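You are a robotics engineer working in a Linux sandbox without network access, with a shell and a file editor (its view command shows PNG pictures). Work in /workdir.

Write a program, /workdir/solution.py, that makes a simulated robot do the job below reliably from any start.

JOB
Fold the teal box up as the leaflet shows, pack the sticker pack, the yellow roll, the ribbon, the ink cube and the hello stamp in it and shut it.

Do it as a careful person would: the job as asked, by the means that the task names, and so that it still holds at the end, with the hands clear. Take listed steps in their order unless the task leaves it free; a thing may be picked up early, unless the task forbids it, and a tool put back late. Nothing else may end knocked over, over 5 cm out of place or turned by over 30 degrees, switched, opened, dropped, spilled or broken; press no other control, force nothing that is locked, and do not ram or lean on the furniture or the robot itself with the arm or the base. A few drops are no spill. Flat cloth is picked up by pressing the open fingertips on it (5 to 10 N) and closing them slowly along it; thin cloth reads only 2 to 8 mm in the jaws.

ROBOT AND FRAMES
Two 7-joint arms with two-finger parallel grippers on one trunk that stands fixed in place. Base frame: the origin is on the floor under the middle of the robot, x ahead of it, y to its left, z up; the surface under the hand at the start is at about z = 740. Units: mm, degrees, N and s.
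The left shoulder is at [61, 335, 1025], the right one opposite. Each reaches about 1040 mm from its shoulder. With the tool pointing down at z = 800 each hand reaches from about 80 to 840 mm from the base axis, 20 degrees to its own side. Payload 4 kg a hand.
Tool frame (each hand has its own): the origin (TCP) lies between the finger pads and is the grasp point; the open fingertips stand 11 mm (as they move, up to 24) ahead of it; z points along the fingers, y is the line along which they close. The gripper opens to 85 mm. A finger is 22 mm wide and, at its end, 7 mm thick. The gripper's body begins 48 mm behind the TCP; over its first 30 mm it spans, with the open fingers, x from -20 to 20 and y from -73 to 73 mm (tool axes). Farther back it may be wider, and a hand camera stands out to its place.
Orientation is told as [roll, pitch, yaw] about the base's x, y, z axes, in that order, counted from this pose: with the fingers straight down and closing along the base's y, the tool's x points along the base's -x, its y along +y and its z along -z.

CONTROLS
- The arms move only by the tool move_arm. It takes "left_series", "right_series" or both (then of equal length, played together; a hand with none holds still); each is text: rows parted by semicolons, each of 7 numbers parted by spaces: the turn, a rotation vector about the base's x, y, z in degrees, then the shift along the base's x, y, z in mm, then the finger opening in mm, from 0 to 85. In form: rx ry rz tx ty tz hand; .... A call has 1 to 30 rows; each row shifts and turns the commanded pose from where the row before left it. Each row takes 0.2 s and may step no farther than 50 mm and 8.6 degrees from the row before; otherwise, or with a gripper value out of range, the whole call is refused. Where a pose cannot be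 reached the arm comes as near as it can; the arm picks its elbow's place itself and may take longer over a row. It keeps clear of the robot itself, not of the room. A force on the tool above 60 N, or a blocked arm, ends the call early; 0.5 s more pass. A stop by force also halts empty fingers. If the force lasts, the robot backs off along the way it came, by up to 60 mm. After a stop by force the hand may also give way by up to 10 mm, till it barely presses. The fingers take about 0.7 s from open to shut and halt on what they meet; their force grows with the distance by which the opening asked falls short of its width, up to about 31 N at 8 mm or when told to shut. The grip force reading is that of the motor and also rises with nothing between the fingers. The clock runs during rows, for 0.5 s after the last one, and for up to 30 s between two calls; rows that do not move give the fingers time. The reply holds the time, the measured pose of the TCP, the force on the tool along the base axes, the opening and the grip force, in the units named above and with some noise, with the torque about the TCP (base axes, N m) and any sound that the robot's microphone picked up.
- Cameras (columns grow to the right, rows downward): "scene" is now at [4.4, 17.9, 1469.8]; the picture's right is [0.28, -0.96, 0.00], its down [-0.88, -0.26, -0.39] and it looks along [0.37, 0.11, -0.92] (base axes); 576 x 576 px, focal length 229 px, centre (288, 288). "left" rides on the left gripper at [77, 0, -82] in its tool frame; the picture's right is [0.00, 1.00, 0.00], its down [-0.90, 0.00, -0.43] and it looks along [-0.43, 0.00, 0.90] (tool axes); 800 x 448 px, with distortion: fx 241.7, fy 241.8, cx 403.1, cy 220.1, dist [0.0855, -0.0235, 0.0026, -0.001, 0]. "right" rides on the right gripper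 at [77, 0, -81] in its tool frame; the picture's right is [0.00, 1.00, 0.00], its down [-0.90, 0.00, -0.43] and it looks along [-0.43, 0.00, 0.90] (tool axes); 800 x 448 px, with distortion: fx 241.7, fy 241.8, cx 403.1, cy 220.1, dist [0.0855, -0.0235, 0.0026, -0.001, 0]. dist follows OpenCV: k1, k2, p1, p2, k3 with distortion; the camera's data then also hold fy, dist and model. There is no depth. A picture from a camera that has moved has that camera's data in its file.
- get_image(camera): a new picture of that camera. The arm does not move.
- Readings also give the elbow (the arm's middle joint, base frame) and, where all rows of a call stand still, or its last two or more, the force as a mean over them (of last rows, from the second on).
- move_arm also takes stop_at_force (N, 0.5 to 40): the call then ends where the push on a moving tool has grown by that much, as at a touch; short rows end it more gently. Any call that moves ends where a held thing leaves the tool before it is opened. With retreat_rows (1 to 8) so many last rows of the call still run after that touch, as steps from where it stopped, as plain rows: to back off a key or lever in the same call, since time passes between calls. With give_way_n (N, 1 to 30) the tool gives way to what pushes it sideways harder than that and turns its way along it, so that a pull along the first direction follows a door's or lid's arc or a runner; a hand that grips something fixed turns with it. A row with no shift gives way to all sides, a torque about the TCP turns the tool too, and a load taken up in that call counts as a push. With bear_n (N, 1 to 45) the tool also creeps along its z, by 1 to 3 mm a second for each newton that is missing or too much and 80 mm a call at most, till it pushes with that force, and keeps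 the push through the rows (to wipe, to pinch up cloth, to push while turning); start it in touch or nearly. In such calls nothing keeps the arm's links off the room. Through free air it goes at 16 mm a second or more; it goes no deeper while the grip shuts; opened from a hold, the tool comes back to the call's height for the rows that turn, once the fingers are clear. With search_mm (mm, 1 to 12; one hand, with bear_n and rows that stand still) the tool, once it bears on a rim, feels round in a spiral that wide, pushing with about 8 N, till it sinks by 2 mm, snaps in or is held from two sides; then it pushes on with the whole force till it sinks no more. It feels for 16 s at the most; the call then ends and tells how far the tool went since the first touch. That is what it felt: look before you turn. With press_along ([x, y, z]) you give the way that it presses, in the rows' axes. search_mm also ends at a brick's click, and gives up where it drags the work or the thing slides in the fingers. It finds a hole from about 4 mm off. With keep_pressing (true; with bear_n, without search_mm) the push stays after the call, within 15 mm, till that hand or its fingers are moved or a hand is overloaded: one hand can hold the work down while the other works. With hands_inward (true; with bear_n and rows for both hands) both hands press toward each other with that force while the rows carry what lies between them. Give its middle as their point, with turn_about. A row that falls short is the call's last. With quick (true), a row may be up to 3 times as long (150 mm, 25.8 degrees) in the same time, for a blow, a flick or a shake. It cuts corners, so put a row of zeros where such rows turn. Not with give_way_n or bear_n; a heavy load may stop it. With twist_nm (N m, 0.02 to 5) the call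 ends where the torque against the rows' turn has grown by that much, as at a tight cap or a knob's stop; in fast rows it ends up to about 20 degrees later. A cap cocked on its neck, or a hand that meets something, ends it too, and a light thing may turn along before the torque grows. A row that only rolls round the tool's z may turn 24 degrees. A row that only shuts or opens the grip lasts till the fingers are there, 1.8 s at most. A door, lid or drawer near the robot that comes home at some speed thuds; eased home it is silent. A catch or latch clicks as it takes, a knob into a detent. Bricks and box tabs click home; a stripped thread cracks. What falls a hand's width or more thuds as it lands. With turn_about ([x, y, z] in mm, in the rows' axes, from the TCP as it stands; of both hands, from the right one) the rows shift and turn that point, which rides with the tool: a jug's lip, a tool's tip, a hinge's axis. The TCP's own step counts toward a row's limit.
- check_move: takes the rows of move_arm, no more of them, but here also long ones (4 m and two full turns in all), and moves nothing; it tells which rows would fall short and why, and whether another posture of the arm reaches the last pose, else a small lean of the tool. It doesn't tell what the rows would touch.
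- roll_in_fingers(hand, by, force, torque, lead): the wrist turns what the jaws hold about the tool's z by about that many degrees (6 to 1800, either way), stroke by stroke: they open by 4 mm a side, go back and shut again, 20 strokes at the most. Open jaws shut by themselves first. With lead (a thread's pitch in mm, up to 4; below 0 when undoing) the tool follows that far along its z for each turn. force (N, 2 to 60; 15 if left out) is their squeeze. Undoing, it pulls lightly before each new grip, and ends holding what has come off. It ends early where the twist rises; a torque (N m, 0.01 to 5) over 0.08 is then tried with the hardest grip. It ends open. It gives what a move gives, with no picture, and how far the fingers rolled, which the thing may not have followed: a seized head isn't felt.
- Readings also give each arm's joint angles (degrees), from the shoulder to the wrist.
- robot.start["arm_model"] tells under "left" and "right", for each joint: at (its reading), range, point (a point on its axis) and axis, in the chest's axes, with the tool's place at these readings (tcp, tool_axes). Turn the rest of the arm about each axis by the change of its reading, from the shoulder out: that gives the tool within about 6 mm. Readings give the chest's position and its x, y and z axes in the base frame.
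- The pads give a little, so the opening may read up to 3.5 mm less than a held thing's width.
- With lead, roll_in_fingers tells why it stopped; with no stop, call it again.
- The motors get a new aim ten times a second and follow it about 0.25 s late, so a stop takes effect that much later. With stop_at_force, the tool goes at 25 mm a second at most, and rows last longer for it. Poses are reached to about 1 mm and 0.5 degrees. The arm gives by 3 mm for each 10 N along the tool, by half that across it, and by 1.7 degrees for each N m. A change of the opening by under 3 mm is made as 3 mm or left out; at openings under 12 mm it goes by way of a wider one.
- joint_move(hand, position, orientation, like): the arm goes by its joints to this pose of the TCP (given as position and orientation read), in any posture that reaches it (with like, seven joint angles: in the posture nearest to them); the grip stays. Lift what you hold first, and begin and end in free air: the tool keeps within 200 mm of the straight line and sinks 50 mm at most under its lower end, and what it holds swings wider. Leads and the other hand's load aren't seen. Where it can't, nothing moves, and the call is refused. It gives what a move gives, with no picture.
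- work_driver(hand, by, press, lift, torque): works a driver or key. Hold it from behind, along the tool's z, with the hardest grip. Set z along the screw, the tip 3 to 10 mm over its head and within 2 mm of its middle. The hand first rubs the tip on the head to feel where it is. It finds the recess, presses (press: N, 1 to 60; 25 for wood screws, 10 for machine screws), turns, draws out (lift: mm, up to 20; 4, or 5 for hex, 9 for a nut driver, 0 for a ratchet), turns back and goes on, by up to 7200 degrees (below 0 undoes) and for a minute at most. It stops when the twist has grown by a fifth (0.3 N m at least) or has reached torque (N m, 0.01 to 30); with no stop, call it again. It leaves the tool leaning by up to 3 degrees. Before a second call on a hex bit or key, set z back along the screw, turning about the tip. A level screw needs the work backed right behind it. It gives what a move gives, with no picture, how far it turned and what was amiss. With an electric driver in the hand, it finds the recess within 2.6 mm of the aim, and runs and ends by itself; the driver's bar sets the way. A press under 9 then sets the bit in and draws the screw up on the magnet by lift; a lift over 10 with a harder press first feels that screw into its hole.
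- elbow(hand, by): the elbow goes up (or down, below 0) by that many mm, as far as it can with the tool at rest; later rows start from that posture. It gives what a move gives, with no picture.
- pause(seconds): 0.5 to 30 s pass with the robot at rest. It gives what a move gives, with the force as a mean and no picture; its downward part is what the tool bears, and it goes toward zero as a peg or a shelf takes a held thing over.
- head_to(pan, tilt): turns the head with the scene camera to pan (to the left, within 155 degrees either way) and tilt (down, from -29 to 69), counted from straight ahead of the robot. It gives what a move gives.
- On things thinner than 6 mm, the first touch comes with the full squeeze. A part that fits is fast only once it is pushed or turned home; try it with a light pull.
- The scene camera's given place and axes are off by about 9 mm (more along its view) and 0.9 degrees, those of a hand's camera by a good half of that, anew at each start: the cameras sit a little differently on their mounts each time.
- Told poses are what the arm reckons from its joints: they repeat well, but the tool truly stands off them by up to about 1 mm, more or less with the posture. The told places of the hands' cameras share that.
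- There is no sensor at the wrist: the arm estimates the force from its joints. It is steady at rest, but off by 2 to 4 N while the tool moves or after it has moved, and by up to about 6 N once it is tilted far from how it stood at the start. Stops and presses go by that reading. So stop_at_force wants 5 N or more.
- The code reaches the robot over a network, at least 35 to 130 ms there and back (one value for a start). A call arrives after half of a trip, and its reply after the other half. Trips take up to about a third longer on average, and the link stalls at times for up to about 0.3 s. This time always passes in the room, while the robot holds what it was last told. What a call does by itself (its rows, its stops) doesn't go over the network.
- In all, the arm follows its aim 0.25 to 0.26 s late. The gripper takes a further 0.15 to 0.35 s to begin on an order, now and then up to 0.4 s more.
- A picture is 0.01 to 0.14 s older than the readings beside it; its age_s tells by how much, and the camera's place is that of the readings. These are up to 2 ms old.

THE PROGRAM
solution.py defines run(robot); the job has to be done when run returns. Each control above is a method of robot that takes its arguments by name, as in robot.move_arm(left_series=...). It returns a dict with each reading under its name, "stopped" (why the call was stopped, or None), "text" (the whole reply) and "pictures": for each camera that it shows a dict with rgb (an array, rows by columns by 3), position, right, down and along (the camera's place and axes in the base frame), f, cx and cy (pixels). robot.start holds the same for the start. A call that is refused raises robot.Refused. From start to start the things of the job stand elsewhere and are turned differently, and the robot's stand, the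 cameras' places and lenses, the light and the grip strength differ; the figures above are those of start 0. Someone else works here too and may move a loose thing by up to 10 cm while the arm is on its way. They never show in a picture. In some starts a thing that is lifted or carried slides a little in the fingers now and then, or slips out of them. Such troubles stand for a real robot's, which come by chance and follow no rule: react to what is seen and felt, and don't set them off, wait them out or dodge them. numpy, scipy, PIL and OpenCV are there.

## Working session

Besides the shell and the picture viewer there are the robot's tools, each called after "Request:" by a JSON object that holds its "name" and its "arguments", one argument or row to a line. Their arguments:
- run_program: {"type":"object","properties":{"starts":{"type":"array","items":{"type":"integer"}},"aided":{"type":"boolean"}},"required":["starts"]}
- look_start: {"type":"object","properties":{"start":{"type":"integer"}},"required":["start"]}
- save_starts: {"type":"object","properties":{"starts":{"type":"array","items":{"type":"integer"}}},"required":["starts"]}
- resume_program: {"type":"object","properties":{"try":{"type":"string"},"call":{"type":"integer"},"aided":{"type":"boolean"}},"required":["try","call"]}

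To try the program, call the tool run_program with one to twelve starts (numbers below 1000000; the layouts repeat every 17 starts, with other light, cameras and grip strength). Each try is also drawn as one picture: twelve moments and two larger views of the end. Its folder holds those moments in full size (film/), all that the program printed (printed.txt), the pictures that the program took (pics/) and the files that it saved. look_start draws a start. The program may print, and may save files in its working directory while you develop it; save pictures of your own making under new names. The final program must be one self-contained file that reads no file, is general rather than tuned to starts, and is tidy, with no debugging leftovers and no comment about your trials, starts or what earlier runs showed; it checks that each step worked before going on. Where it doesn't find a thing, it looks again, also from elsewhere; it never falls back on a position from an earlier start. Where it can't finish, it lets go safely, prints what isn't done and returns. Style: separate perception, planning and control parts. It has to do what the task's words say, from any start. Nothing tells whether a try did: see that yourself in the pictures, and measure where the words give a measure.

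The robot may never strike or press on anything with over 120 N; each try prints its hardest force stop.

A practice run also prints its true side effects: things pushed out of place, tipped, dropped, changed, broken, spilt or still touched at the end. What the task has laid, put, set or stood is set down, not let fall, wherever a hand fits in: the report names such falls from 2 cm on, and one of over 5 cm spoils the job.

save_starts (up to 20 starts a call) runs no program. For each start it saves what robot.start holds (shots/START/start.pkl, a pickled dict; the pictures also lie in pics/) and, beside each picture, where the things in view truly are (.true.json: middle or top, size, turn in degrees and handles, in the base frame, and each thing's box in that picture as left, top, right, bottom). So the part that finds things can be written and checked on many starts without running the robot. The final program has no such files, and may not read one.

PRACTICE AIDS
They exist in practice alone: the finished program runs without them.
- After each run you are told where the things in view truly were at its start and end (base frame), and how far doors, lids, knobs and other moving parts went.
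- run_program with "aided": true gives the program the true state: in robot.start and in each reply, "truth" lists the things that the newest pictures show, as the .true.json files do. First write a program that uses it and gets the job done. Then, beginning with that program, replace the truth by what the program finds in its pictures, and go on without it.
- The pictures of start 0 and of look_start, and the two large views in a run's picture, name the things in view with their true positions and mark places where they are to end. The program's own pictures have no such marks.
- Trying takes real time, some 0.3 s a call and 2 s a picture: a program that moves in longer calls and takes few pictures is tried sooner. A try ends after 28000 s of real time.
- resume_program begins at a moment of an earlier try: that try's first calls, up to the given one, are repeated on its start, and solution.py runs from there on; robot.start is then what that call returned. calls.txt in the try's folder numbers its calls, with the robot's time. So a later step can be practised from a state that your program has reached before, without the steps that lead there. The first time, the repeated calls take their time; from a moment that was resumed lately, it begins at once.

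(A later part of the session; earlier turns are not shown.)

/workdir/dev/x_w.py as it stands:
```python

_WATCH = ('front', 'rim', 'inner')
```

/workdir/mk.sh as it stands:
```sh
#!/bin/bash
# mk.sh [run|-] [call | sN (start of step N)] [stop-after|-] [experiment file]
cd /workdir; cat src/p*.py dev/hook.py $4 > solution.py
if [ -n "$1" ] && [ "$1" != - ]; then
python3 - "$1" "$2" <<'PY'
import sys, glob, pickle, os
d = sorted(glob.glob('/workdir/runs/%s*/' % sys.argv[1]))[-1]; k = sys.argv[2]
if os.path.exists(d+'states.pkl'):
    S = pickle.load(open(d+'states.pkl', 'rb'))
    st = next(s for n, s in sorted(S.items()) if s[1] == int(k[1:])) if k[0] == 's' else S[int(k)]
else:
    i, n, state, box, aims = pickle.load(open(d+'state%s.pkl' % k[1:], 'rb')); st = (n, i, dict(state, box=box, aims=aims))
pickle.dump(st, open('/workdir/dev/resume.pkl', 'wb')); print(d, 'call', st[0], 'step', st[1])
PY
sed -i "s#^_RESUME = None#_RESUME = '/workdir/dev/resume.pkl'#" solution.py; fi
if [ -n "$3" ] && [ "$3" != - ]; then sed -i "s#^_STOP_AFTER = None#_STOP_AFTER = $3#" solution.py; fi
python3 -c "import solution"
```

```bash
cd /workdir; sed -n 290,550p src/p2_planning.py
```

```text
def flap_pusher(lid, flap):
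    """The shut fingertips against the flap's outside, but no lower than the top of the box."""
    slope = lid + flap
    point = lid_point(90, lid, 151, 0) + vec(0, 29 * sind(slope) - CARD / 2 * cosd(slope), 29 * cosd(slope) + CARD / 2 * sind(slope))
    return tips_at((0, point[1] + 11.5, max(52, point[2])), (260, 0, 2))


def lid_choices():
    ajar = [{'back': back, 'lid': lid, 'flap': 62} for back in range(38, 91, 7) for lid in range(0, 85, 7)]
    return ajar + [{'back': 88, 'lid': lid, 'flap': 86} for lid in range(76, 98, 3)]


# ---- where to work -------------------------------------------------------------------

def foot_near(table, y0, y1):
    """The least x of a leaflet's foot between two values of y."""
    points = [point for foot in table.leaflets for point in np.linspace(*foot, 30) if y0 <= point[1] <= y1]
    return min([point[0] for point in points], default=np.inf)


def first_side(box, table):
    """The side with more room at its edge, from the leaflet behind or the table's edge in front."""
    far, near = box.to_base([(131, 0, 0), (-131, 0, 0)])
    far_room = foot_near(table, far[1] - 130, far[1] + 60) - far[0] - 42
    return 'far' if far_room > min(20, near[0] - table.near - 22) else 'near'


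def work_place(box, table, things, front_room):
    """A place within both arms' reach that leaves `front_room` (u, v pairs) free of the things."""
    x = min(max(425, table.near + 152), foot_near(table, -570, -90) - 180)
    y = -240 - 0.4 * max(0, 425 - x)
    for thing in things:
        for point in thing.outline():
            y = min([y] + [point[1] - v for u, v in front_room if abs(point[0] - x) < u + 8])
    return box.moved(x, max(y, table.right + 341), 0)


ROOM_TO_FOLD = ((20, 208), (90, 188), (150, 150))
ROOM_TO_TIP = ((20, 125), (95, 100))


def sliding_path(box, goal, grip, obstacles):
    """Places through which the box is slid by its point `grip` with the least rubbing on things."""
    outline = box.from_base(np.vstack(panel_corners(box)))
    outline = np.vstack([np.linspace(a, b, 8) for a, b in zip(outline, np.roll(outline, -1, 0))])

    def clearance_along(path):
        gaps = []
        for a, b in zip([box] + path, path):
            for share in np.linspace(0.1, 1, 10):
                yaw = a.yaw + share * (b.yaw - a.yaw)
                held = (1 - share) * a.to_base(grip) + share * b.to_base(grip)
                points = (outline - grip) @ about_z(yaw).T + held
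                gaps.append(np.linalg.norm(points[:, None, :2] - obstacles[:, :2], axis=2).min(initial=15))
        return sum(gaps) / len(gaps) + min(gaps)

    backed_off = [[box.moved(*box.to_base((0, -back, 0))[:2], box.yaw), goal] for back in (25, 50)]
    return max([[goal]] + backed_off, key=lambda path: clearance_along(path) - 0.5 * len(path))


# ---- packing -------------------------------------------------------------------------

# A slot is a thing as it is to lie in the box frame; the fingers close across its yaw.

SLOTS = {
    'sticker pack': (32, 25, 0),
    'yellow roll': (-16, -41, 60),
    'ribbon': (-46, 0, 153),
    'ink cube': (-44, 44, 90),
    'hello stamp': (47, -32, 90),
}
BEARINGS = np.array([(cosd(angle), sind(angle)) for angle in range(0, 360, 3)])
FLOOR = vec(73, 66, 73, 70)        # toward +u, +v, -u and -v: clear of where the wings and the flap go
WALLS = vec(84.5, 72, 84.5, 77.5)
PLAY = 3.5
FINGER = np.array([(-11, 0), (11, 0), (11, 7), (8, 13.5), (-8, 13.5), (-11, 7)])
Transfer = namedtuple('Transfer', 'hand grasp place')


def in_box_frame(thing, box):
    u, v, z = box.from_base(thing[1:4])
    return thing._replace(x=u, y=v, z=z, yaw=thing.yaw - box.yaw)


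def extent(outline):
    """How far an outline reaches toward each of the bearings."""
    return (outline @ BEARINGS.T).max(0)


def lane_between(first, second):
    """The width of the widest straight lane between two extents."""
    return -(first + np.roll(second, len(BEARINGS) // 2)).min()


def room_within(bounds, reach):
    return bounds - reach[::len(BEARINGS) // 4]


def is_packed(thing, box):
    return room_within(FLOOR, extent(in_box_frame(thing, box).outline())).min() >= 0


def packing_gaps(slots, taken):
    """The gaps that things and fingers keep when the slots are filled one after another."""
    taken, gaps = list(taken), []
    for slot in slots:
        body, finger = extent(slot.outline()), FINGER + vec(0, slot.kind.width / 2 + PLAY)
        fingers = [extent(s * finger @ about_z(slot.yaw)[:2, :2].T + vec(slot.x, slot.y)) for s in (1, -1)]
        gaps += [*room_within(FLOOR + 1.5, body), *room_within(WALLS + 1.5, np.maximum(*fingers))]
        gaps += [lane_between(part, neighbour) for part in (body, *fingers) for neighbour in taken]
        taken.append(body)
    return np.array(gaps)


def spread_out(slots, taken):
    """The least gap and the slots, shifted till they leave as much room as they can."""
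    def shifted(shifts):
        return [slot._replace(x=slot.x + du, y=slot.y + dv, yaw=wrap(slot.yaw + 2 * turn * slot.kind.round, 180))
                for slot, (du, dv, turn) in zip(slots, shifts.reshape(-1, 3))]

    def crowding(shifts):
        return logsumexp(-packing_gaps(shifted(shifts), taken)) + 1e-4 * shifts @ shifts

    best = shifted(minimize(crowding, np.zeros(3 * len(slots)), method='SLSQP', options={'maxiter': 25, 'eps': 1e-3}).x)
    return packing_gaps(best, taken).min(), best


def free_slots(queue, packed):
    """Slots for the first thing of the queue, those first that leave the rest of it most room."""
    taken, chance = [extent(thing.outline()) for thing in packed], np.random.default_rng(0)

    def laid(places):
        return spread_out([thing._replace(x=u, y=v, z=CARD, yaw=yaw) for thing, (u, v, yaw) in zip(queue, places)], taken)

    usual = laid(SLOTS[thing.name] for thing in queue)
    if usual[0] > 4.5:
        yield usual[1][0]
    layouts = [usual] + [laid((*chance.uniform(-50, 50, 2), chance.choice((0, 90))) for _ in queue) for _ in range(40)]
    yield from (slots[0] for gap, slots in sorted(layouts, reverse=True)[:8] if gap > 2)
    if len(queue) > 1:
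        yield from free_slots(queue[:1], packed)


def thing_points(thing):
    """Points on a thing's top, close along its outline."""
    outline, middle = thing.outline(), vec(thing.x, thing.y)
    outline = np.vstack([np.linspace(a, b, math.ceil(math.dist(a, b) / 3), endpoint=False)
                         for a, b in zip(outline, np.roll(outline, -1, 0))])
    points = np.vstack([outline] + [middle + share * (outline[::3] - middle) for share in (0.75, 0.5, 0.2)])
    return np.c_[points, np.full(len(points), thing.z + thing.kind.height)]


def leaflet_points(table):
    points = [vec(*point, TABLE_TOP) + vec(LEAFLET_SLOPE * height + behind, 0, height)
              for foot in table.leaflets for point in np.linspace(*foot, 36)
              for height in np.linspace(10, LEAFLET_HEIGHT, 9) for behind in (-6, 40 * (height > 250))]
    return np.array(points).reshape(-1, 3)


def box_points(box):
    points = np.vstack([placed(box.frames(), EDGE_PANEL, EDGE_PLACE + vec(0, 0, face)) for face in (0, CARD)])
    return points[points[:, 2] > TABLE_TOP + 25]


def gripper_points(width):
    """The outline of the hand, level by level, in its tool frame."""
    def block(x0, x1, y0, y1, up):
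        corners = np.array([(x0, y0), (x1, y0), (x1, y1), (x0, y1)])
        sides = [np.linspace(a, b, 2 + int(np.abs(b - a).max() / (4 if up < 10 else 12)))
                 for a, b in zip(corners, np.roll(corners, -1, 0))]
        return [(x, y, tip_ahead(width) - up) for x, y in np.vstack(sides)]

    half, knuckle, points = width / 2, 63 + 15 * width / 85, []
    for s in (1, -1):
        points += block(-11, 11, s * half, s * (half + 7), 0) + block(-8, 8, s * half, s * (half + 13.5), 6)
        points += block(-14, 14, s * half, s * (half + 21), 42) + block(-19, 19, s * half, s * knuckle, 52)
    points += block(-42, 42, -30, 30, 90) + block(-57, 105, -22, 22, 95) + block(-47, 90, -55, 55, 155)
    return np.array(points)


def clearance(pose, obstacles, most=30):
    """The least level distance from the hand, coming down to a pose, to anything that high."""
    points = pose.position + gripper_points(pose.width) @ tool_axes(pose.attitude).T
    near = obstacles[np.linalg.norm(obstacles[:, :2] - pose.position[:2], axis=1) < 170]
    gaps = np.linalg.norm(points[:, None, :2] - near[:, :2], axis=2)
    return gaps[points[:, None, 2] < near[:, 2] + 3].min(initial=most)


def overflight(start, end, obstacles):
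    """Poses along the line from start to end, raised where the hand would not clear the obstacles."""
    count = 1 + int(max(math.dist(start.position, end.position) / 40, math.dist(start.attitude, end.attitude) / 20))
    poses = [Pose(p, a, end.width) for p, a in zip(np.linspace(start.position, end.position, count + 1),
                                                   np.linspace(start.attitude, end.attitude, count + 1))]
    hand, needs = gripper_points(60)[::3], []
    for pose in poses:
        points = pose.position + hand @ tool_axes(pose.attitude).T
        over = np.linalg.norm(points[:, None, :2] - obstacles[:, :2], axis=2) < 22
        needs.append(pose.position[2] + (obstacles[:, 2] + 22 - points[:, None, 2])[over].max(initial=-500))
    ridge = np.minimum(np.maximum.accumulate(needs), np.maximum.accumulate(needs[::-1])[::-1])
    path = [above(pose, max(pose.position[2], z)) for pose, z in zip(poses, ridge)]
    return path if any(ridge > [pose.position[2] for pose in poses]) else []


def grip_pose(thing, yaw, lean, play):
    """The hand round a thing's upper part, leaning about its closing line, with `play` at each pad."""
    point = thing.x, thing.y, thing.z + max(8, thing.kind.height - 12) - 11 * sind(abs(lean))
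    return tips_at(point, turned(vec(0, lean, 0), yaw), thing.kind.width)._replace(width=thing.kind.width + 2 * play)


def plan_transfer(thing, slot, box, obstacles):
    """The hand and the poses with which a thing is best taken and set in its slot, or None."""
    obstacles, thing, kind = box.from_base(obstacles), in_box_frame(thing, box), thing.kind
    period = 15 if kind.round else 90 if kind.length == kind.width else 180
    options = []
    for hand, lean, end in itertools.product(HANDS, (0, 10, -10, 20, -20), slot.yaw + np.arange(-360, 361, 180)):
        place = grip_pose(slot, end, lean, PLAY)
        room = clearance(place, obstacles, 4.5) if within_reach(hand, box, above(place, 90)) else 0
        if room < 2.5:
            continue
        for yaw, play in itertools.product(wrap(thing.yaw, period) + np.arange(-360, 361, period), (11, 5)):
            cost = abs(yaw - end) / 90 + abs(lean) / 4 + 6 * (hand == RIGHT) - play / 2 - 3 * room
            options.append((cost, Transfer(hand, grip_pose(thing, yaw, lean, play), place)))
    best, found = np.inf, None
    for cost, transfer in sorted(options, key=lambda option: option[0]):
        if cost - 18 > best:
            break
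        if all(within_reach(transfer.hand, box, pose) for pose in (transfer.grasp, above(transfer.grasp, 130))):
            room = clearance(transfer.grasp, obstacles, 18)
            if room > 2.5 and cost - room < best:
                best, found = cost - room, transfer
    return found


def way_out(pose, box, table):
    """The pose drawn back toward the robot till the hand can turn freely of the leaflets."""
    point = box.to_base(pose.position)
    point[0] = min(point[0], foot_near(table, point[1] - 260, point[1] + 130) - 115)
    return pose._replace(position=box.from_base(point))


def carrying_path(transfer, box, table):
    """Low over the table, then just over the wall."""
    grasp, place = transfer.grasp._replace(width=None), transfer.place._replace(width=None)
    high = nudged(place, 0, 0, 52)
    path = [nudged(grasp, 0, 0, 36)]
    path.append(way_out(path[0], box, table))
    shares = np.linspace(0, 1, 30)[:, None]
    line = path[1].position * (1 - shares) + above(high, path[1].position[2]).position * shares
    clear = np.flatnonzero(line[:, 1] > 170)
    if len(clear):
        share = shares[clear[-1]]
        path.append(Pose(line[clear[-1]], grasp.attitude * (1 - share) + place.attitude * share))
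    if min(pose.position[1] for pose in path) < 150:
        path = [above(pose, high.position[2]) for pose in path]
    return path + [above(path[-1], high.position[2]), high]
```

```bash
cd /workdir; sed -n 1,380p src/p3_control.py
```

```text
# ======================================================================================
# Control
# ======================================================================================

class Arms:
    """Moves the two hands through poses that are given in the frame of `box`."""

    def __init__(self, robot):
        self.robot, self.reading = robot, robot.start
        self.box = Box(0, 0, 0)
        self.aims, self.clicks = {}, 0

    def take_over(self, hand):
        """Brings an arm into its usual posture, if need be, and reads how far its wrist is wound."""
        joints = self.reading[hand + '_joint angles']
        if min(joints[1], joints[5]) < 0 or max(abs(joints[0]), abs(joints[4])) > 100:
            try:
                self.reading = self.robot.joint_move(
                    hand=hand, position=list(self.reading[hand + '_position']),
                    orientation=list(self.reading[hand + '_orientation']), like=[0, 25, 0, 90, 0, 75, -150 * SIGNS[hand]])
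            except self.robot.Refused as refusal:
                print(f'the {hand} arm keeps its posture: {refusal}')
        position = vec(*self.reading[hand + '_position'])
        yaw = arm_to(hand, position, (0, 0, 0))[1] + SIGNS[hand] * (170 - self.reading[hand + '_joint angles'][6])
        self.aims[hand] = Pose(position, vec(yaw, 0, 0), min(85.0, self.width(hand)))
        self.take_measured(hand)

    def width(self, hand):
        return self.reading[hand + '_width']

    def force(self, hand):
        return vec(*self.reading[hand + '_ft_force']) @ about_z(self.box.yaw)

    def aim(self, hand):
        aim = self.aims[hand]
        return Pose(self.box.from_base(aim.position), turned(aim.attitude, -self.box.yaw))

    def take_measured(self, hand):
        axes = Rotation.from_euler('xyz', self.reading[hand + '_orientation'], degrees=True).as_matrix()
        self.aims[hand] = self.aims[hand]._replace(
            position=vec(*self.reading[hand + '_position']),
            attitude=attitude_of(axes @ POINTING_DOWN, self.aims[hand].attitude[0]))

    def _rows(self, hand, poses, step):
        rows, last = [], self.aims[hand]
        for pose in poses:
            position = last.position if pose.position is None else self.box.to_base(pose.position)
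            attitude = last.attitude if pose.attitude is None else turned(vec(*pose.attitude), self.box.yaw)
            width = last.width if pose.width is None else float(np.clip(pose.width, 0, 85))
            count = math.ceil(max(1, np.linalg.norm(position - last.position) / step,
                                  np.linalg.norm(attitude - last.attitude) / 7.5))
            rows += [Pose(p, a, width) for p, a in zip(np.linspace(last.position, position, count + 1)[1:],
                                                       np.linspace(last.attitude, attitude, count + 1)[1:])]
            last = rows[-1]
        return rows

    def _series(self, hand, rows):
        texts = []
        for row in rows:
            last = self.aims[hand]
            share = 1 / max(1, math.dist(row.position, last.position) / 48, math.dist(row.attitude, last.attitude) / 8)
            self.aims[hand] = row = row._replace(position=last.position + share * (row.position - last.position),
                                                 attitude=last.attitude + share * (row.attitude - last.attitude))
            turn = Rotation.from_matrix(tool_axes(row.attitude) @ tool_axes(last.attitude).T).as_rotvec(degrees=True)
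            texts.append(' '.join(f'{value:.3f}' for value in (*turn, *(row.position - last.position), row.width)))
        return ';'.join(texts)

    def move(self, paths, step=45, carrying=False, **options):
        """Plays the hands' paths together.  Returns whether a touch ended it, if one was asked for."""
        rows = {hand: self._rows(hand, paths.get(hand, ()), step) for hand in HANDS}
        count = max(map(len, rows.values()))
        for hand in HANDS:
            rows[hand] += (rows[hand][-1:] or [self.aims[hand]]) * (count - len(rows[hand]))
        done = 0
        while done < count:
            before = dict(self.aims)
            series = {hand + '_series': self._series(hand, rows[hand][done:done + 30]) for hand in HANDS}
            try:
                self.reading = self.robot.move_arm(**series, **options)
            except self.robot.Refused as refusal:
                self.aims = before
                raise Setback(f'a move was refused: {refusal}')
            self.clicks += self.reading['text'].partition('heard:')[2].partition('\n')[0].count('click')
            stop = self.reading['stopped'] or ''
            short = 'out of reach' in self.reading['text']
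            if not stop and not short:
                done += 30
                continue
            row = re.search(r'row (\d+)', stop or self.reading['text'])
            done += int(row.group(1)) if row else 1
            misses = []
            for hand in HANDS:
                self.aims[hand] = aim = rows[hand][min(done, count) - 1]
                if stop or f'{hand} hand out of reach' in self.reading['text']:
                    self.take_measured(hand)
                misses.append(math.dist(aim.position, self.aims[hand].position))
            if 'held thing left' in stop:
                if carrying:
                    raise Setback('it slipped out of the fingers')
                done -= 1
            elif short:
                if max(misses) > 25:
                    raise Setback('a pose was out of reach')
            elif 'stop_at_force' in options:
                return True
            else:
                raise Setback(stop)
        return False

    def go(self, hand, *poses, **options):
        return self.move({hand: poses}, **options)

    def shift(self, hand, *shift, wait=0, **options):
        return self.go(hand, nudged(self.aim(hand), *shift), *[STILL] * wait, **options)

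    def fly(self, paths, **options):
        """Moves through free air and makes up for it where a hand has strayed from its aim."""
        self.move(paths, **options)
        again = {hand: [self.aim(hand), STILL] for hand in paths
                 if math.dist(self.aims[hand].position, self.reading[hand + '_position']) > 3}
        for hand in again:
            self.take_measured(hand)
        self.move(again, **options)

    def settle(self, hand, *poses, **options):
        """Ends in free air and takes up the small lag of the arm there."""
        self.go(hand, *poses, STILL, STILL, **options)
        self.aims[hand] = self.aims[hand]._replace(position=vec(*self.reading[hand + '_position']))

    def press(self, hand, force):
        """From just above the card, presses straight down on it, as far as the arm may be bent."""
        free, depth = self.force(hand), 13
        self.shift(hand, 0, 0, -depth, wait=2, step=4)
        for _ in range(4):
            felt = self.force(hand) - free
            aside = np.where(np.abs(felt[:2]) > 4, felt[:2], 0)
            deeper = min(np.clip((force - felt[2]) / 2, -3, 9), 30 - depth)
            if deeper < 1.5 and not aside.any():
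                break
            depth += deeper
            self.shift(hand, *np.clip(aside / 2, -5, 5), -deeper, wait=2, step=4)
        if (self.force(hand) - free)[2] < force / 3:
            raise Setback('the card is not held down')


class Job:
    """The steps of the job.  Each is looked at afterwards and tried again if it did not work."""

    TRIES = 4
    FOLD_TRIES = 6

    def __init__(self, robot):
        self.robot, self.arms = robot, Arms(robot)
        self.mounts, self.settled, self.things = {}, {}, {}
        self.lifted, self.fallen = set(), set()
        self.table = self.clutter = self.hold = self.load = None

    @property
    def box(self):
        return self.arms.box

    @box.setter
    def box(self, box):
        self.arms.box = box

    # ---- looking ---------------------------------------------------------------------

    def view(self, camera):
        return View(camera, self.robot.get_image(camera=camera)['pictures'][camera], self.mounts.get(camera))

    def scene_views(self):
        """The scene from the head as it is, then turned to other sides."""
        yield self.view('scene')
        for pan, tilt in ((0, 62), (-25, 60), (25, 60), (0, 62)):
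            self.robot.head_to(pan=pan, tilt=tilt)
            yield self.view('scene')

    def lookout(self, v, z, yaw):
        """A pose over the box's middle line from which to look down, with a yaw in the base frame."""
        point = self.box.to_base((0, v, z))
        point[0] = max(330, min(point[0], foot_near(self.table, -1000, 1000) - 125))
        return Pose(self.box.from_base(point), (yaw - self.box.yaw, 0, 0), 0)

    def survey(self):
        """Finds the blank, calibrates the cameras on it and maps the table."""
        for hand in HANDS:
            self.arms.take_over(hand)
        for scene in self.scene_views():
            box = search_box(scene, Box(450, -200, 0), range(-180, 180, 12))
            if box is None:
                continue
            self.box = search_box(scene, box, box.yaw + np.arange(-8, 9, 2))
            self.table = find_table(scene, self.box)
            if abs(self.box.yaw) > 60 or self.box.y > 50:
                raise Failure('the blank lies where the arms cannot work on it')
            views = [scene]
            for left_yaw, right_yaw, z in ((250, -90, 140), (180, -180, 100), (90, -265, 160)):
                self.arms.move({LEFT: [self.lookout(150, z, left_yaw), STILL],
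                                RIGHT: [self.lookout(-170, z, right_yaw), STILL]})
                views += [self.view(hand) for hand in HANDS]
            box, mounts = calibrate(views, self.box)
            if min(agreement([view], box) for view in views) > 0.3:
                self.box, self.mounts = box, mounts
                self.table = find_table(scene, box)
                self.notice(scene)
                self.clutter = find_clutter(scene, box, self.table, self.things.values())
                return
            self.stand_aside()
        raise Failure('the blank was not found')

    def measure(self, cameras=HANDS, choices=()):
        views = [self.view(camera) for camera in cameras]
        box = measure_box(views, self.box, choices)
        if agreement(views, box) < 0.33:
            raise Setback('the box is not where it was')
        self.box = box.folded(self.settled)
        return views

    def find_box_again(self, choices):
        """Looks at the box from above and, if it has moved far, seeks it with the head."""
        scenes = self.scene_views()
        while True:
            self.travel({LEFT: self.lookout(150, 200, 180), RIGHT: self.lookout(-170, 200, -180)}, 200)
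            try:
                return self.measure(choices=choices)
            except Setback:
                self.stand_aside()
                scene = next(scenes, None)
                if scene is None:
                    raise Failure('the box was lost from sight')
                self.box = seek_box(scene, self.box, choices) or self.box

    # ---- moving about ----------------------------------------------------------------

    def let_go(self):
        if self.hold:
            hand, self.hold = self.hold.hand, None
            self.arms.go(hand, above(self.arms.aim(hand), 36), step=8)

    def flight(self, start, *poses):
        """The path through these poses that keeps over the box and whatever stands about."""
        obstacles = self.box.from_base(np.vstack([box_points(self.box)[::2], self.clutter]))
        path = []
        for pose in poses:
            pose = pose._replace(attitude=start.attitude if pose.attitude is None else vec(*pose.attitude))
            path += overflight(start, pose, obstacles) + [pose]
            start = pose
        return [pose for pose, following in zip(path, path[1:]) if following.position[2] != pose.position[2]
                or not np.allclose(following.position, pose.position)] + [path[-1], STILL]

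    def travel(self, targets, height):
        """Lifts the hands and takes them above their target poses."""
        if self.hold and self.hold.hand in targets:
            self.let_go()
        lifts = {hand: above(self.arms.aim(hand), min(height, 130)) for hand in targets
                 if self.arms.aim(hand).position[2] < min(height, 130) - 1}
        self.arms.move({hand: [pose] for hand, pose in lifts.items()})
        self.arms.fly({hand: self.flight(self.arms.aim(hand), above(pose, height)) for hand, pose in targets.items()})

    def reach_over(self, hand, pose, height):
        """Takes a hand above a pose, by way of the room in front of the leaflets."""
        start, end = self.arms.aim(hand), above(pose, height)
        if np.abs(np.r_[start.position[:2] - end.position[:2], start.attitude - end.attitude]).max() < 20:
            path = [end, STILL]
        else:
            start = above(start, max(start.position[2], 105))
            detour = [way_out(pose, self.box, self.table) for pose in (start, end)]
            path = [start, *self.flight(start, *detour, end)]
        self.arms.fly({hand: path})

    def stand_aside(self, hands=HANDS):
        """Takes hands up and out of the head's view of the table."""
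        for hand in hands:
            pose = Pose(self.box.from_base(PARKING[hand]), vec(SIGNS[hand] * 180 - self.box.yaw, 0, 0))
            if np.linalg.norm(pose.position - self.arms.aim(hand).position) > 10:
                self.reach_over(hand, pose, pose.position[2])

    def achieve(self, what, done, act, choices=()):
        """Acts until the box is seen to be as it should."""
        for attempt in range(self.FOLD_TRIES):
            if done():
                return
            try:
                act(min(attempt, 3))
                self.measure(choices=choices)
            except Setback as setback:
                print(f'{what}: {setback}')
                self.recover(choices)
        if not done():
            raise Failure(f'{what} did not work')

    def recover(self, choices=()):
        for _ in range(self.TRIES):
            try:
                self.release()
                return self.find_box_again(choices)
            except Setback as setback:
                print(f'drawing back: {setback}')
        raise Failure('the hands cannot draw back')

    def release(self):
        """Opens a hand that pinches something and lifts it, then the one that holds the card down."""
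        self.put_back()
        arms = self.arms
        for hand in sorted(HANDS, key=lambda hand: arms.aims[hand].width == 0 and arms.width(hand) < 1.5):
            if arms.width(hand) > arms.aims[hand].width + 1.5:
                arms.go(hand, *[Pose(width=arms.width(hand) + 28)] * 4)
            if arms.aim(hand).position[2] < 150:
                arms.go(hand, above(arms.aim(hand), 150), step=15)
        self.hold = None

    def hold_down(self, hold):
        self.arms.go(hold.hand, above(hold.pose, 50))
        self.arms.settle(hold.hand, nudged(hold.pose, 0, 0, 3), step=12)
        self.hold = hold
        self.arms.press(hold.hand, 36)

    def get_set(self, hand, start, hold, height=105):
        """One hand above `start` and the other holding the card down, on a fresh look at the box."""
        for _ in range(self.TRIES):
            box = self.box
            self.travel({hand: start, **({} if self.hold is hold else {hold.hand: hold.pose})}, height)
            if self.hold is hold:
                return
            self.measure()
            if box.distance_to(self.box) < 10:
                box = self.box
                self.hold_down(hold)
                self.measure([hand])
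                if box.distance_to(self.box) < 10:
                    return
                self.let_go()
        raise Setback('the box does not stay in place')

    # ---- folding ---------------------------------------------------------------------

    def crack(self, fold, force):
        """Prises a flat panel up until its crease gives."""
        arms, hand, helper = self.arms, fold.hand, other(fold.hand)
        arms.go(hand, above(fold.ready(), 50))
        arms.settle(hand, fold.ready(), step=15)
        free, depth = arms.force(hand), 14
        arms.go(hand, fold.pushing(-7), fold.pushing(4), step=4)
        arms.move({hand: [fold.pushing(depth), STILL, STILL], helper: [nudged(arms.aim(helper), *(8 * fold.out))]}, step=3)
        missing = force - (arms.force(hand) - free) @ fold.out
        if missing > 1.5:
            depth += min(7, missing / 1.1)
            arms.go(hand, fold.pushing(depth), STILL, step=3)
        up, down = fold.prising(depth)
        arms.go(hand, *up, step=3)
        arms.move({hand: down, helper: [nudged(arms.aim(helper), *(-8 * fold.out))]}, step=4)

    def fold_flat(self, fold, hold, height=105):
        def act(attempt):
            self.get_set(fold.hand, fold.ready(), hold, height)
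            if self.box.angle(fold.name) < 6:
                self.crack(fold, 19 + 3 * attempt)
            else:
                self.arms.settle(fold.hand, above(fold.ready(), 50), fold.ready(), step=15)
            top = fold.sweep + 2 * attempt * (self.box.angle(fold.name) > 30)
            self.arms.go(fold.hand, *fold.lifting(), step=5)
            self.arms.go(fold.hand, *fold.sweeping(top), *[STILL] * (15 if top > 120 else 2))
            self.arms.go(fold.hand, *fold.leaving(top), step=14)

        self.achieve(f'folding the {fold.name}', lambda: self.box.angle(fold.name) >= fold.least, act, fold.choices())

    def fold_ear(self, ear, hold):
        def act(attempt):
            self.get_set(ear.hand, ear.ready(), hold)
            top = ear.sweep + 3 * attempt
            self.arms.settle(ear.hand, ear.ready(), step=25)
            self.arms.go(ear.hand, *ear.sweeping(top), *[STILL] * 15)
            self.arms.go(ear.hand, *ear.leaving(top))

        self.achieve(f'folding the {ear.name}', lambda: self.box.angle(ear.name) >= ear.least, act,
                     ear.choices(self.box))

    def slide_box(self, goal, hand, grip):
```

```bash
cd /workdir; sed -n 380,745p src/p3_control.py
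```

```text
    def slide_box(self, goal, hand, grip):
        """Pinches a standing wall and slides the box over the table."""
        def act(_):
            if self.hold is None or self.hold.hand == hand:
                self.travel({hand: grip, other(hand): self.lookout(-SIGNS[hand] * 170, 0, -SIGNS[hand] * 180)}, 105)
            self.arms.settle(hand, above(grip, 100))
            self.arms.go(hand, grip, step=20)
            self.arms.go(hand, *[Pose(width=0)] * 4)
            if not 1.2 < self.arms.width(hand) < 14:
                raise Setback('the wall is not between the fingers')
            watch = Pose(vec(0, -SIGNS[hand] * 170, 0), self.arms.aim(other(hand)).attitude * vec(1, 0, 0))
            self.travel({other(hand): watch}, 150)
            obstacles = np.vstack([leaflet_points(self.table)[::18], self.clutter,
                                   *map(thing_points, self.things.values())])
            for place in sliding_path(self.box, self.box.moved(*goal[:3]), grip.position, obstacles):
                self.box = place
                self.arms.move({hand: [grip._replace(width=None), STILL], other(hand): [above(watch, 150)]}, step=15)
            self.arms.go(hand, *[Pose(width=grip.width)] * 3, above(grip, 105), step=25)

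        self.achieve('sliding the box', lambda: self.box.distance_to(goal) < 12, act)

    def fold_sides(self):
        """Raises one side, slides the blank by it to where there is room, raises the other."""
        first = first_side(self.box, self.table)
        self.fold_flat(*SIDES[first])
        fold = SIDES[first][0]
        grip = tips_at(fold.hinge + 2 * fold.out + 20 * fold.away + vec(0, 0, 15), (fold.yaw, *(10 * fold.away[:2])), 45)
        self.slide_box(work_place(self.box, self.table, self.things.values(), ROOM_TO_FOLD), fold.hand, grip)
        self.fold_flat(*SIDES['near' if first == 'far' else 'far'])

    def fold_ears(self):
        for ear, hold in EARS:
            self.fold_ear(ear, hold)
            if ear.name not in LOCKED_TRAY:
                self.settled[ear.name] = min(self.box.angle(ear.name), 88)

    def front_bend(self):
        return sum(map(self.box.angle, FRONT_WALL))

    def curl_front(self):
        def act(attempt):
            self.get_set(LEFT, FRONT_EDGE.ready(), HOLD_BACK, 125)
            if self.front_bend() < 10:
                self.crack(FRONT_EDGE, 19 + 3 * attempt)
            else:
                self.arms.settle(LEFT, FRONT_EDGE.ready(), step=15)
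            up, over, back = curling_path()
            self.arms.go(LEFT, *up, step=5)
            self.arms.go(LEFT, *over, *[STILL] * 6, step=8)
            self.arms.go(LEFT, *back, above(back[-1], 125), step=12)

        self.achieve('raising the front wall', lambda: self.front_bend() > 60, act, front_choices())

    def roll_front(self):
        """Rolls the inner wall over the ears and works its tabs into their slots."""
        doubled = []

        def act(_):
            arms, clicks = self.arms, self.arms.clicks + 2
            (start,), over, down = rolling_path()
            self.get_set(LEFT, start, HOLD_BACK, 125)
            arms.settle(LEFT, start, step=20)
            arms.go(LEFT, *over, STILL, STILL, step=6)
            for pose in down:
                arms.go(LEFT, pose, *[STILL] * 3, step=5)
            doubled.append(self.rock_tabs_home())
            if doubled[-1] and arms.clicks < clicks:
                self.press_tabs_home(clicks)
            arms.go(LEFT, *[Pose(width=45)] * 4, above(arms.aim(LEFT), 110), step=20)
            arms.shift(LEFT, 0, 60, 20, wait=1)

        self.achieve('locking the front wall', lambda: any(doubled) and self.front_bend() > 250, act,
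                     front_choices() + [LOCKED_TRAY])

    def rock_tabs_home(self):
        """Shears the pinched inner wall up while its tabs drag on the floor, then down to the slots.

        Returns whether the inner wall has come to lie against the outer one.
        """
        arms = self.arms
        for _ in range(self.TRIES + 1):
            arms.go(LEFT, *rocking_path(*[0] * 5), step=5)
            if arms.width(LEFT) > 11.5:
                arms.go(LEFT, *rocking_path(7, 14, 20, 20, 12, 6, 0, 0, 0), step=5)
            if arms.width(LEFT) < 11.5:
                arms.go(LEFT, *rocking_path(-6, -12, -22, -22, -22, -12, -6, 0, 0), step=5)
                arms.go(LEFT, *[Pose(width=16)] * 4)
                return True
            arms.go(LEFT, *[Pose(width=arms.width(LEFT) + 7)] * 4)
        return False

    def press_tabs_home(self, clicks):
        """One hand presses on the rim while the other squeezes and eases the wall, till it clicks."""
        arms = self.arms
        arms.go(LEFT, *[Pose(width=0)] * 5)
        self.travel({RIGHT: RIM_PRESSER}, 105)
        arms.settle(RIGHT, nudged(RIM_PRESSER, 0, 0, 6), step=20)
        free = arms.force(RIGHT)
        arms.go(RIGHT, nudged(RIM_PRESSER, 0, 0, -7), STILL, STILL, step=3)
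        for force in (25, 25, 28, 28, 32, 32, 20):
            arms.shift(RIGHT, 0, 0, np.clip(((arms.force(RIGHT) - free)[2] - force) / 2, -6, 6), wait=1, step=3)
            arms.go(LEFT, *[Pose(width=13.5)] * 4)
            if arms.clicks >= clicks:
                break
            arms.go(LEFT, *[Pose(width=0)] * 6)
        arms.go(RIGHT, nudged(RIM_PRESSER, 0, 0, 12), step=6)
        self.travel({RIGHT: HOLD_BACK.pose}, 105)
        if arms.clicks < clicks:
            self.hold_down(HOLD_BACK)

    def fold_front(self):
        self.curl_front()
        self.roll_front()
        self.box = self.box.folded(LOCKED_TRAY)._replace(rigid=tuple(LOCKED_TRAY))

    def crease_back(self):
        """Creases the back wall by tipping the tray up over it, which leaves the lid lying flat."""
        goal = work_place(self.box, self.table, self.things.values(), ROOM_TO_TIP)
        if abs(goal.y - self.box.y) > 14 or abs(goal.x - self.box.x) > 20 or abs(self.box.yaw) > 5:
            self.slide_box(goal, LEFT, tips_at((0, 77.5, 22), (0, 0, 0), 35))

        def act(_):
            tilt = int(self.box.angle('back'))
            self.get_set(LEFT, tray_lifter(tilt, -9), HOLD_BACK_WALL, 105 + 2 * tilt)
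            self.arms.settle(LEFT, tray_lifter(tilt, -9), step=25)
            self.arms.go(LEFT, *[tray_lifter(a, 7) for a in (tilt, *range(tilt + 4, 30, 4))], STILL, STILL, step=6)
            self.arms.go(LEFT, *[tray_lifter(a, 6) for a in range(34, 96, 6)], *[STILL] * 20)
            self.arms.go(LEFT, *[tray_lifter(a, 4) for a in range(86, 55, -6)], tray_lifter(52, 0), tray_lifter(50, -30))

        self.box = self.box._replace(on_lid=True)
        self.achieve('creasing the back wall', lambda: self.box.angle('back') > 28, act,
                     [{'back': angle} for angle in np.arange(0, 61, 1.5)])

    def fold_lid(self):
        self.travel({RIGHT: LID_FOLDS[0].ready()}, 130)
        for fold in LID_FOLDS:
            self.fold_flat(fold, HOLD_LID)

    def lower_tray(self):
        def act(_):
            tilt = self.box.angle('back')
            self.travel({LEFT: on_rim(tilt + 6), RIGHT: Pose(vec(0, -290, 0), (-180, 0, 0), 0)}, 210)
            self.measure()
            self.arms.settle(LEFT, on_rim(tilt + 6), step=25)
            self.arms.go(LEFT, *map(on_rim, np.linspace(tilt, 0, 9)), on_rim(0, 4), STILL, STILL, step=8)
            self.arms.go(LEFT, on_rim(0, -15), step=6)
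            self.arms.go(LEFT, above(on_rim(0), 130))
            self.box = self.box._replace(on_lid=False)

        self.achieve('lowering the tray', lambda: not self.box.on_lid, act)

    # ---- packing ---------------------------------------------------------------------

    def notice(self, view, around=None):
        """Takes note of the things that a view shows and returns their names.

        The head sees less sharply than the hands, so it only tells where a thing has moved.
        """
        seen = find_things(view, self.table, self.box, around, self.fallen)
        missed = [known for name, known in self.things.items() if name not in seen]
        for name, thing in list(seen.items()):
            if name in self.things and math.dist(thing[1:3], self.things[name][1:3]) < 12:
                if view.camera != 'scene':
                    self.things[name] = thing
            elif in_tray(thing[1:4], self.box) and name not in self.lifted or is_part_of(thing, missed):
                del seen[name]
            else:
                self.things[name] = thing
        return seen.keys()

    def plan(self, name):
        thing = self.things[name]
        others = [known for known in self.things.values() if known is not thing]
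        obstacles = np.vstack([leaflet_points(self.table), box_points(self.box), self.clutter,
                               *map(thing_points, others)])
        packed = {known.name: in_box_frame(known, self.box) for known in others if in_tray(known[1:4], self.box)}
        queue = [thing] + [Thing(later, 0, 0, 0, 0) for later in SLOTS if later not in (name, *packed)]
        for slot in free_slots(queue, packed.values()):
            transfer = plan_transfer(thing, slot, self.box, obstacles)
            if transfer:
                return transfer
        return None

    def look_in(self, hand=LEFT):
        """Looks straight down into the tray."""
        self.stand_aside([other(hand)])
        yaw = 180 * SIGNS[hand] - self.box.yaw
        self.reach_over(hand, Pose(vec(-45, 0, 0), vec(yaw, 0, 0), 85), 150)
        view, = self.measure([hand])
        return self.notice(view, self.box[:2])

    def seek(self, name):
        """Looks for a thing in the tray, then all over the table."""
        self.things.pop(name, None)
        if name in self.look_in():
            return
        self.stand_aside()
        if not any(name in self.notice(scene) for scene in self.scene_views()):
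            for y in (0, 200, 400):
                point = vec(max(380, self.table.near + 120), y, TABLE_TOP)
                self.reach_over(LEFT, Pose(self.box.from_base(point), vec(170 - self.box.yaw, 0, 0), 85), 230)
                if name in self.notice(self.view(LEFT)):
                    return
            raise Setback('it is not to be seen')

    def home_in(self, name):
        """Brings a hand over the thing, till a close look shows it where the hand expects it."""
        for _ in range(self.TRIES):
            if name not in self.things:
                self.seek(name)
            known, transfer = self.things[name], self.plan(name)
            if transfer is None:
                del self.things[name]
                raise Setback('there is no room to take it')
            self.stand_aside([other(transfer.hand)])
            self.reach_over(transfer.hand, transfer.grasp, 105)
            if name not in self.notice(self.view(transfer.hand), known[1:3]):
                del self.things[name]
            elif math.dist(known[1:3], self.things[name][1:3]) < 12:
                closer = self.plan(name)
                if closer and closer.hand == transfer.hand:
                    return closer
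        raise Setback('it was not found at close range')

    def pick(self, name, transfer):
        """Takes a thing; a fallen one may turn out to lie otherwise than it seemed."""
        arms, hand, thing = self.arms, transfer.hand, self.things[name]
        widths = [way.kind.width for way in (thing.postures() if name in self.fallen else [thing])]
        self.reach_over(hand, transfer.grasp, 105)
        arms.settle(hand, nudged(transfer.grasp, 0, 0, 28), step=30)
        if arms.go(hand, transfer.grasp, step=10, stop_at_force=12):
            raise Setback('the fingers met something on their way down')
        arms.go(hand, *[Pose(width=min(widths) - 9)] * 5)
        width = min(widths, key=lambda width: abs(arms.width(hand) + 1 - width))
        if abs(arms.width(hand) + 1 - width) > 4:
            raise Setback('it is not between the fingers')
        self.lifted.add(name)
        self.load = transfer._replace(place=transfer.place._replace(width=transfer.place.width + width - thing.kind.width))

    def place(self):
        arms, transfer, hand = self.arms, self.load, self.load.hand
        path = carrying_path(transfer, self.box, self.table)
        arms.go(hand, path[0], step=15, carrying=True)
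        arms.fly({hand: [*path[1:], STILL]}, step=35, carrying=True)
        box = self.box
        self.measure([hand])
        if box.distance_to(self.box) > 20:
            raise Setback('the box has moved')
        arms.settle(hand, path[-1], carrying=True)
        arms.go(hand, nudged(transfer.place, 0, 0, -2)._replace(width=None), step=10, stop_at_force=7, carrying=True)
        if arms.aim(hand).position[2] > transfer.place.position[2] + 9:
            raise Setback('it does not go down to the floor')
        self.unload(transfer.place)

    def unload(self, pose):
        hand, self.load = self.load.hand, None
        self.arms.go(hand, *[Pose(width=pose.width)] * 4)
        self.arms.go(hand, above(self.arms.aim(hand), 90), step=20)

    def put_back(self):
        """Sets what a hand still holds down where it was taken from."""
        arms, load = self.arms, self.load
        if load and arms.width(load.hand) > arms.aims[load.hand].width + 3:
            grasp = load.grasp._replace(width=None)
            lifted = above(arms.aim(load.hand), max(85, arms.aim(load.hand).position[2]))
            arms.go(load.hand, lifted, way_out(lifted, self.box, self.table),
                    way_out(above(grasp, 85), self.box, self.table), above(grasp, 85), nudged(grasp, 0, 0, 20))
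            arms.go(load.hand, grasp, step=10, stop_at_force=7)
            self.unload(load.grasp)
        self.load = None

    def is_packed(self, name):
        return name in self.things and is_packed(self.things[name], self.box)

    def pack(self, name):
        for _ in range(2 * self.TRIES):
            if self.is_packed(name):
                return
            try:
                transfer = self.home_in(name)
                if not self.is_packed(name):
                    self.pick(name, transfer)
                    del self.things[name]
                    self.place()
                self.look_in(transfer.hand)
            except Setback as setback:
                print(f'packing the {name}: {setback}')
                if self.load:
                    self.fallen.add(name)
                self.recover()
                self.look_in()
        if not self.is_packed(name):
            raise Failure(f'the {name} could not be packed')

    # ---- shutting --------------------------------------------------------------------

    def shut(self):
        def act(_):
            arms = self.arms
            start, path = lid_path(self.box.angle('back'), self.box.angle('lid'))
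            self.travel({LEFT: on_rim(0), RIGHT: start}, 200)
            self.measure()
            arms.settle(LEFT, on_rim(0, -8), step=25)
            free = arms.force(LEFT)
            arms.go(LEFT, on_rim(0, 7), STILL, STILL, step=4)
            if (arms.force(LEFT) - free)[2] < 5:
                raise Setback('the front wall is not held down')
            arms.settle(RIGHT, start, step=25)
            arms.go(RIGHT, *path, STILL, STILL, step=12)
            arms.go(LEFT, on_rim(0, -8), nudged(on_rim(0, -8), 0, 45, 0), step=12)
            arms.move({RIGHT: [braced_pusher(a) for a in range(55, 71, 3)],
                       LEFT: [nudged(flap_pusher(70, 55), 0, 30, 0)]}, step=12)
            arms.settle(LEFT)
            arms.go(LEFT, *[flap_pusher(70, a) for a in range(50, 116, 5)], STILL, STILL, step=6)
            angles = range(72, 83, 2)
            arms.move({RIGHT: [braced_pusher(a) for a in angles] + [STILL] * 2,
                       LEFT: [flap_pusher(a, 185 - a) for a in angles]}, step=3)
            arms.shift(LEFT, 0, 25, 5, step=8)
            arms.shift(LEFT, 0, 70, 60)
            arms.go(RIGHT, *[braced_pusher(a) for a in (84, 86, 88, 90)], braced_pusher(90, -2), *[STILL] * 10, step=3)
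            arms.shift(RIGHT, 0, -4, 10, step=4)
            arms.shift(RIGHT, 0, -4, 25, wait=10, step=4)
            arms.shift(RIGHT, 0, -40, 110, wait=5, step=20)
            self.box = self.box.folded({'back': 88, 'lid': 91, 'flap': 87})

        for name in SLOTS:
            self.pack(name)
        self.achieve('shutting the lid', lambda: self.box.angle('back') > 80 and self.box.angle('back') + self.box.angle('lid') > 176,
                     act, lid_choices())

    def give_up(self):
        try:
            self.release()
        except Setback as setback:
            print(f'drawing back: {setback}')

    # ---- the whole -------------------------------------------------------------------

    def steps(self):
        return [('finding the blank', self.survey),
                ('the sides', self.fold_sides),
                ('the ears', self.fold_ears),
                ('the front wall', self.fold_front),
                ('the back wall', self.crease_back),
                ('the wings and the flap', self.fold_lid),
                ('setting the tray down', self.lower_tray),
                *[(f'packing the {name}', lambda name=name: self.pack(name)) for name in SLOTS],
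                ('shutting the box', self.shut)]


def run(robot):
    job = Job(robot)
    steps = job.steps()
    for index, (_, step) in enumerate(steps):
        try:
            step()
        except (Failure, Setback) as problem:
            print(f'Stopped, since {problem}. Not done: ' + ', '.join(name for name, _ in steps[index:]) + '.')
            job.give_up()
            return
    print('The box is folded, packed and shut.')
```

```bash
cd /workdir; cp -r src src_bak_2100; ./mk.sh - - - dev/x_w.py; cat dev/ball.py; (OMP_NUM_THREADS=1 nohup python3 dev/ball.py lid > /tmp/ball_lid.txt 2>&1 &)
```

```text
"""benchmark of all measurements with choices other than the front"""
exec(open('/workdir/dev/lib.py').read())
from multiprocessing import Pool
def cases():
    for d in sorted(glob.glob('/workdir/runs/06[45]*/log.txt')+glob.glob('/workdir/runs/057*/log.txt')):
        run = d.split('/')[-2]
        for l in open(d):
            if ' M ' not in l or 'err' not in l: continue
            c = int(l.split()[0]); m = pickle.load(open(rundir(run)+'m%03d.pkl' % c, 'rb'))
            if m['choices'] and 'rim' not in m['choices'][0] and (len(sys.argv) < 2 or sys.argv[1] in m['choices'][0]): yield run, c
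def one(a):
    run, c = a; d = measured(run, c); T = d['truth']; t = time.time(); ch = d['choices']; box = d['box']
    if 'lid' in ch[0]: ch = lid_choices()
    if box.angle('front') > 80: box = box.folded(LOCKED_TRAY)._replace(rigid=tuple(LOCKED_TRAY))
    if 'ear' in list(ch[0])[0]: ch = [x for x in ch if list(x.values())[0] < 97]
    b = measure_box(d['views'], box, ch); N = [n for n in ch[0] if n in ('lid', 'back') or n == list(ch[0])[0]]
    f = (lambda g: sum(g(n) for n in N))
    return run, c, N[0], f(lambda n: T[n] or 0), f(d['out'].angle), f(b.angle), agreement(d['views'], b), time.time()-t
if __name__ == '__main__':
    with Pool(2) as p: R = p.map(one, list(cases()))
    for r in R:
        if abs(r[5]-r[3]) > 4.5 or r[6] < 0.45: print(*r[:3], np.round(r[3:], 2))
    print(len(R), 'old', np.mean([abs(r[4]-r[3]) for r in R]), sum(abs(r[4]-r[3]) > 4.5 for r in R), 'new', np.mean([abs(r[5]-r[3]) for r in R]), 'time', np.mean([r[7] for r in R]))
```

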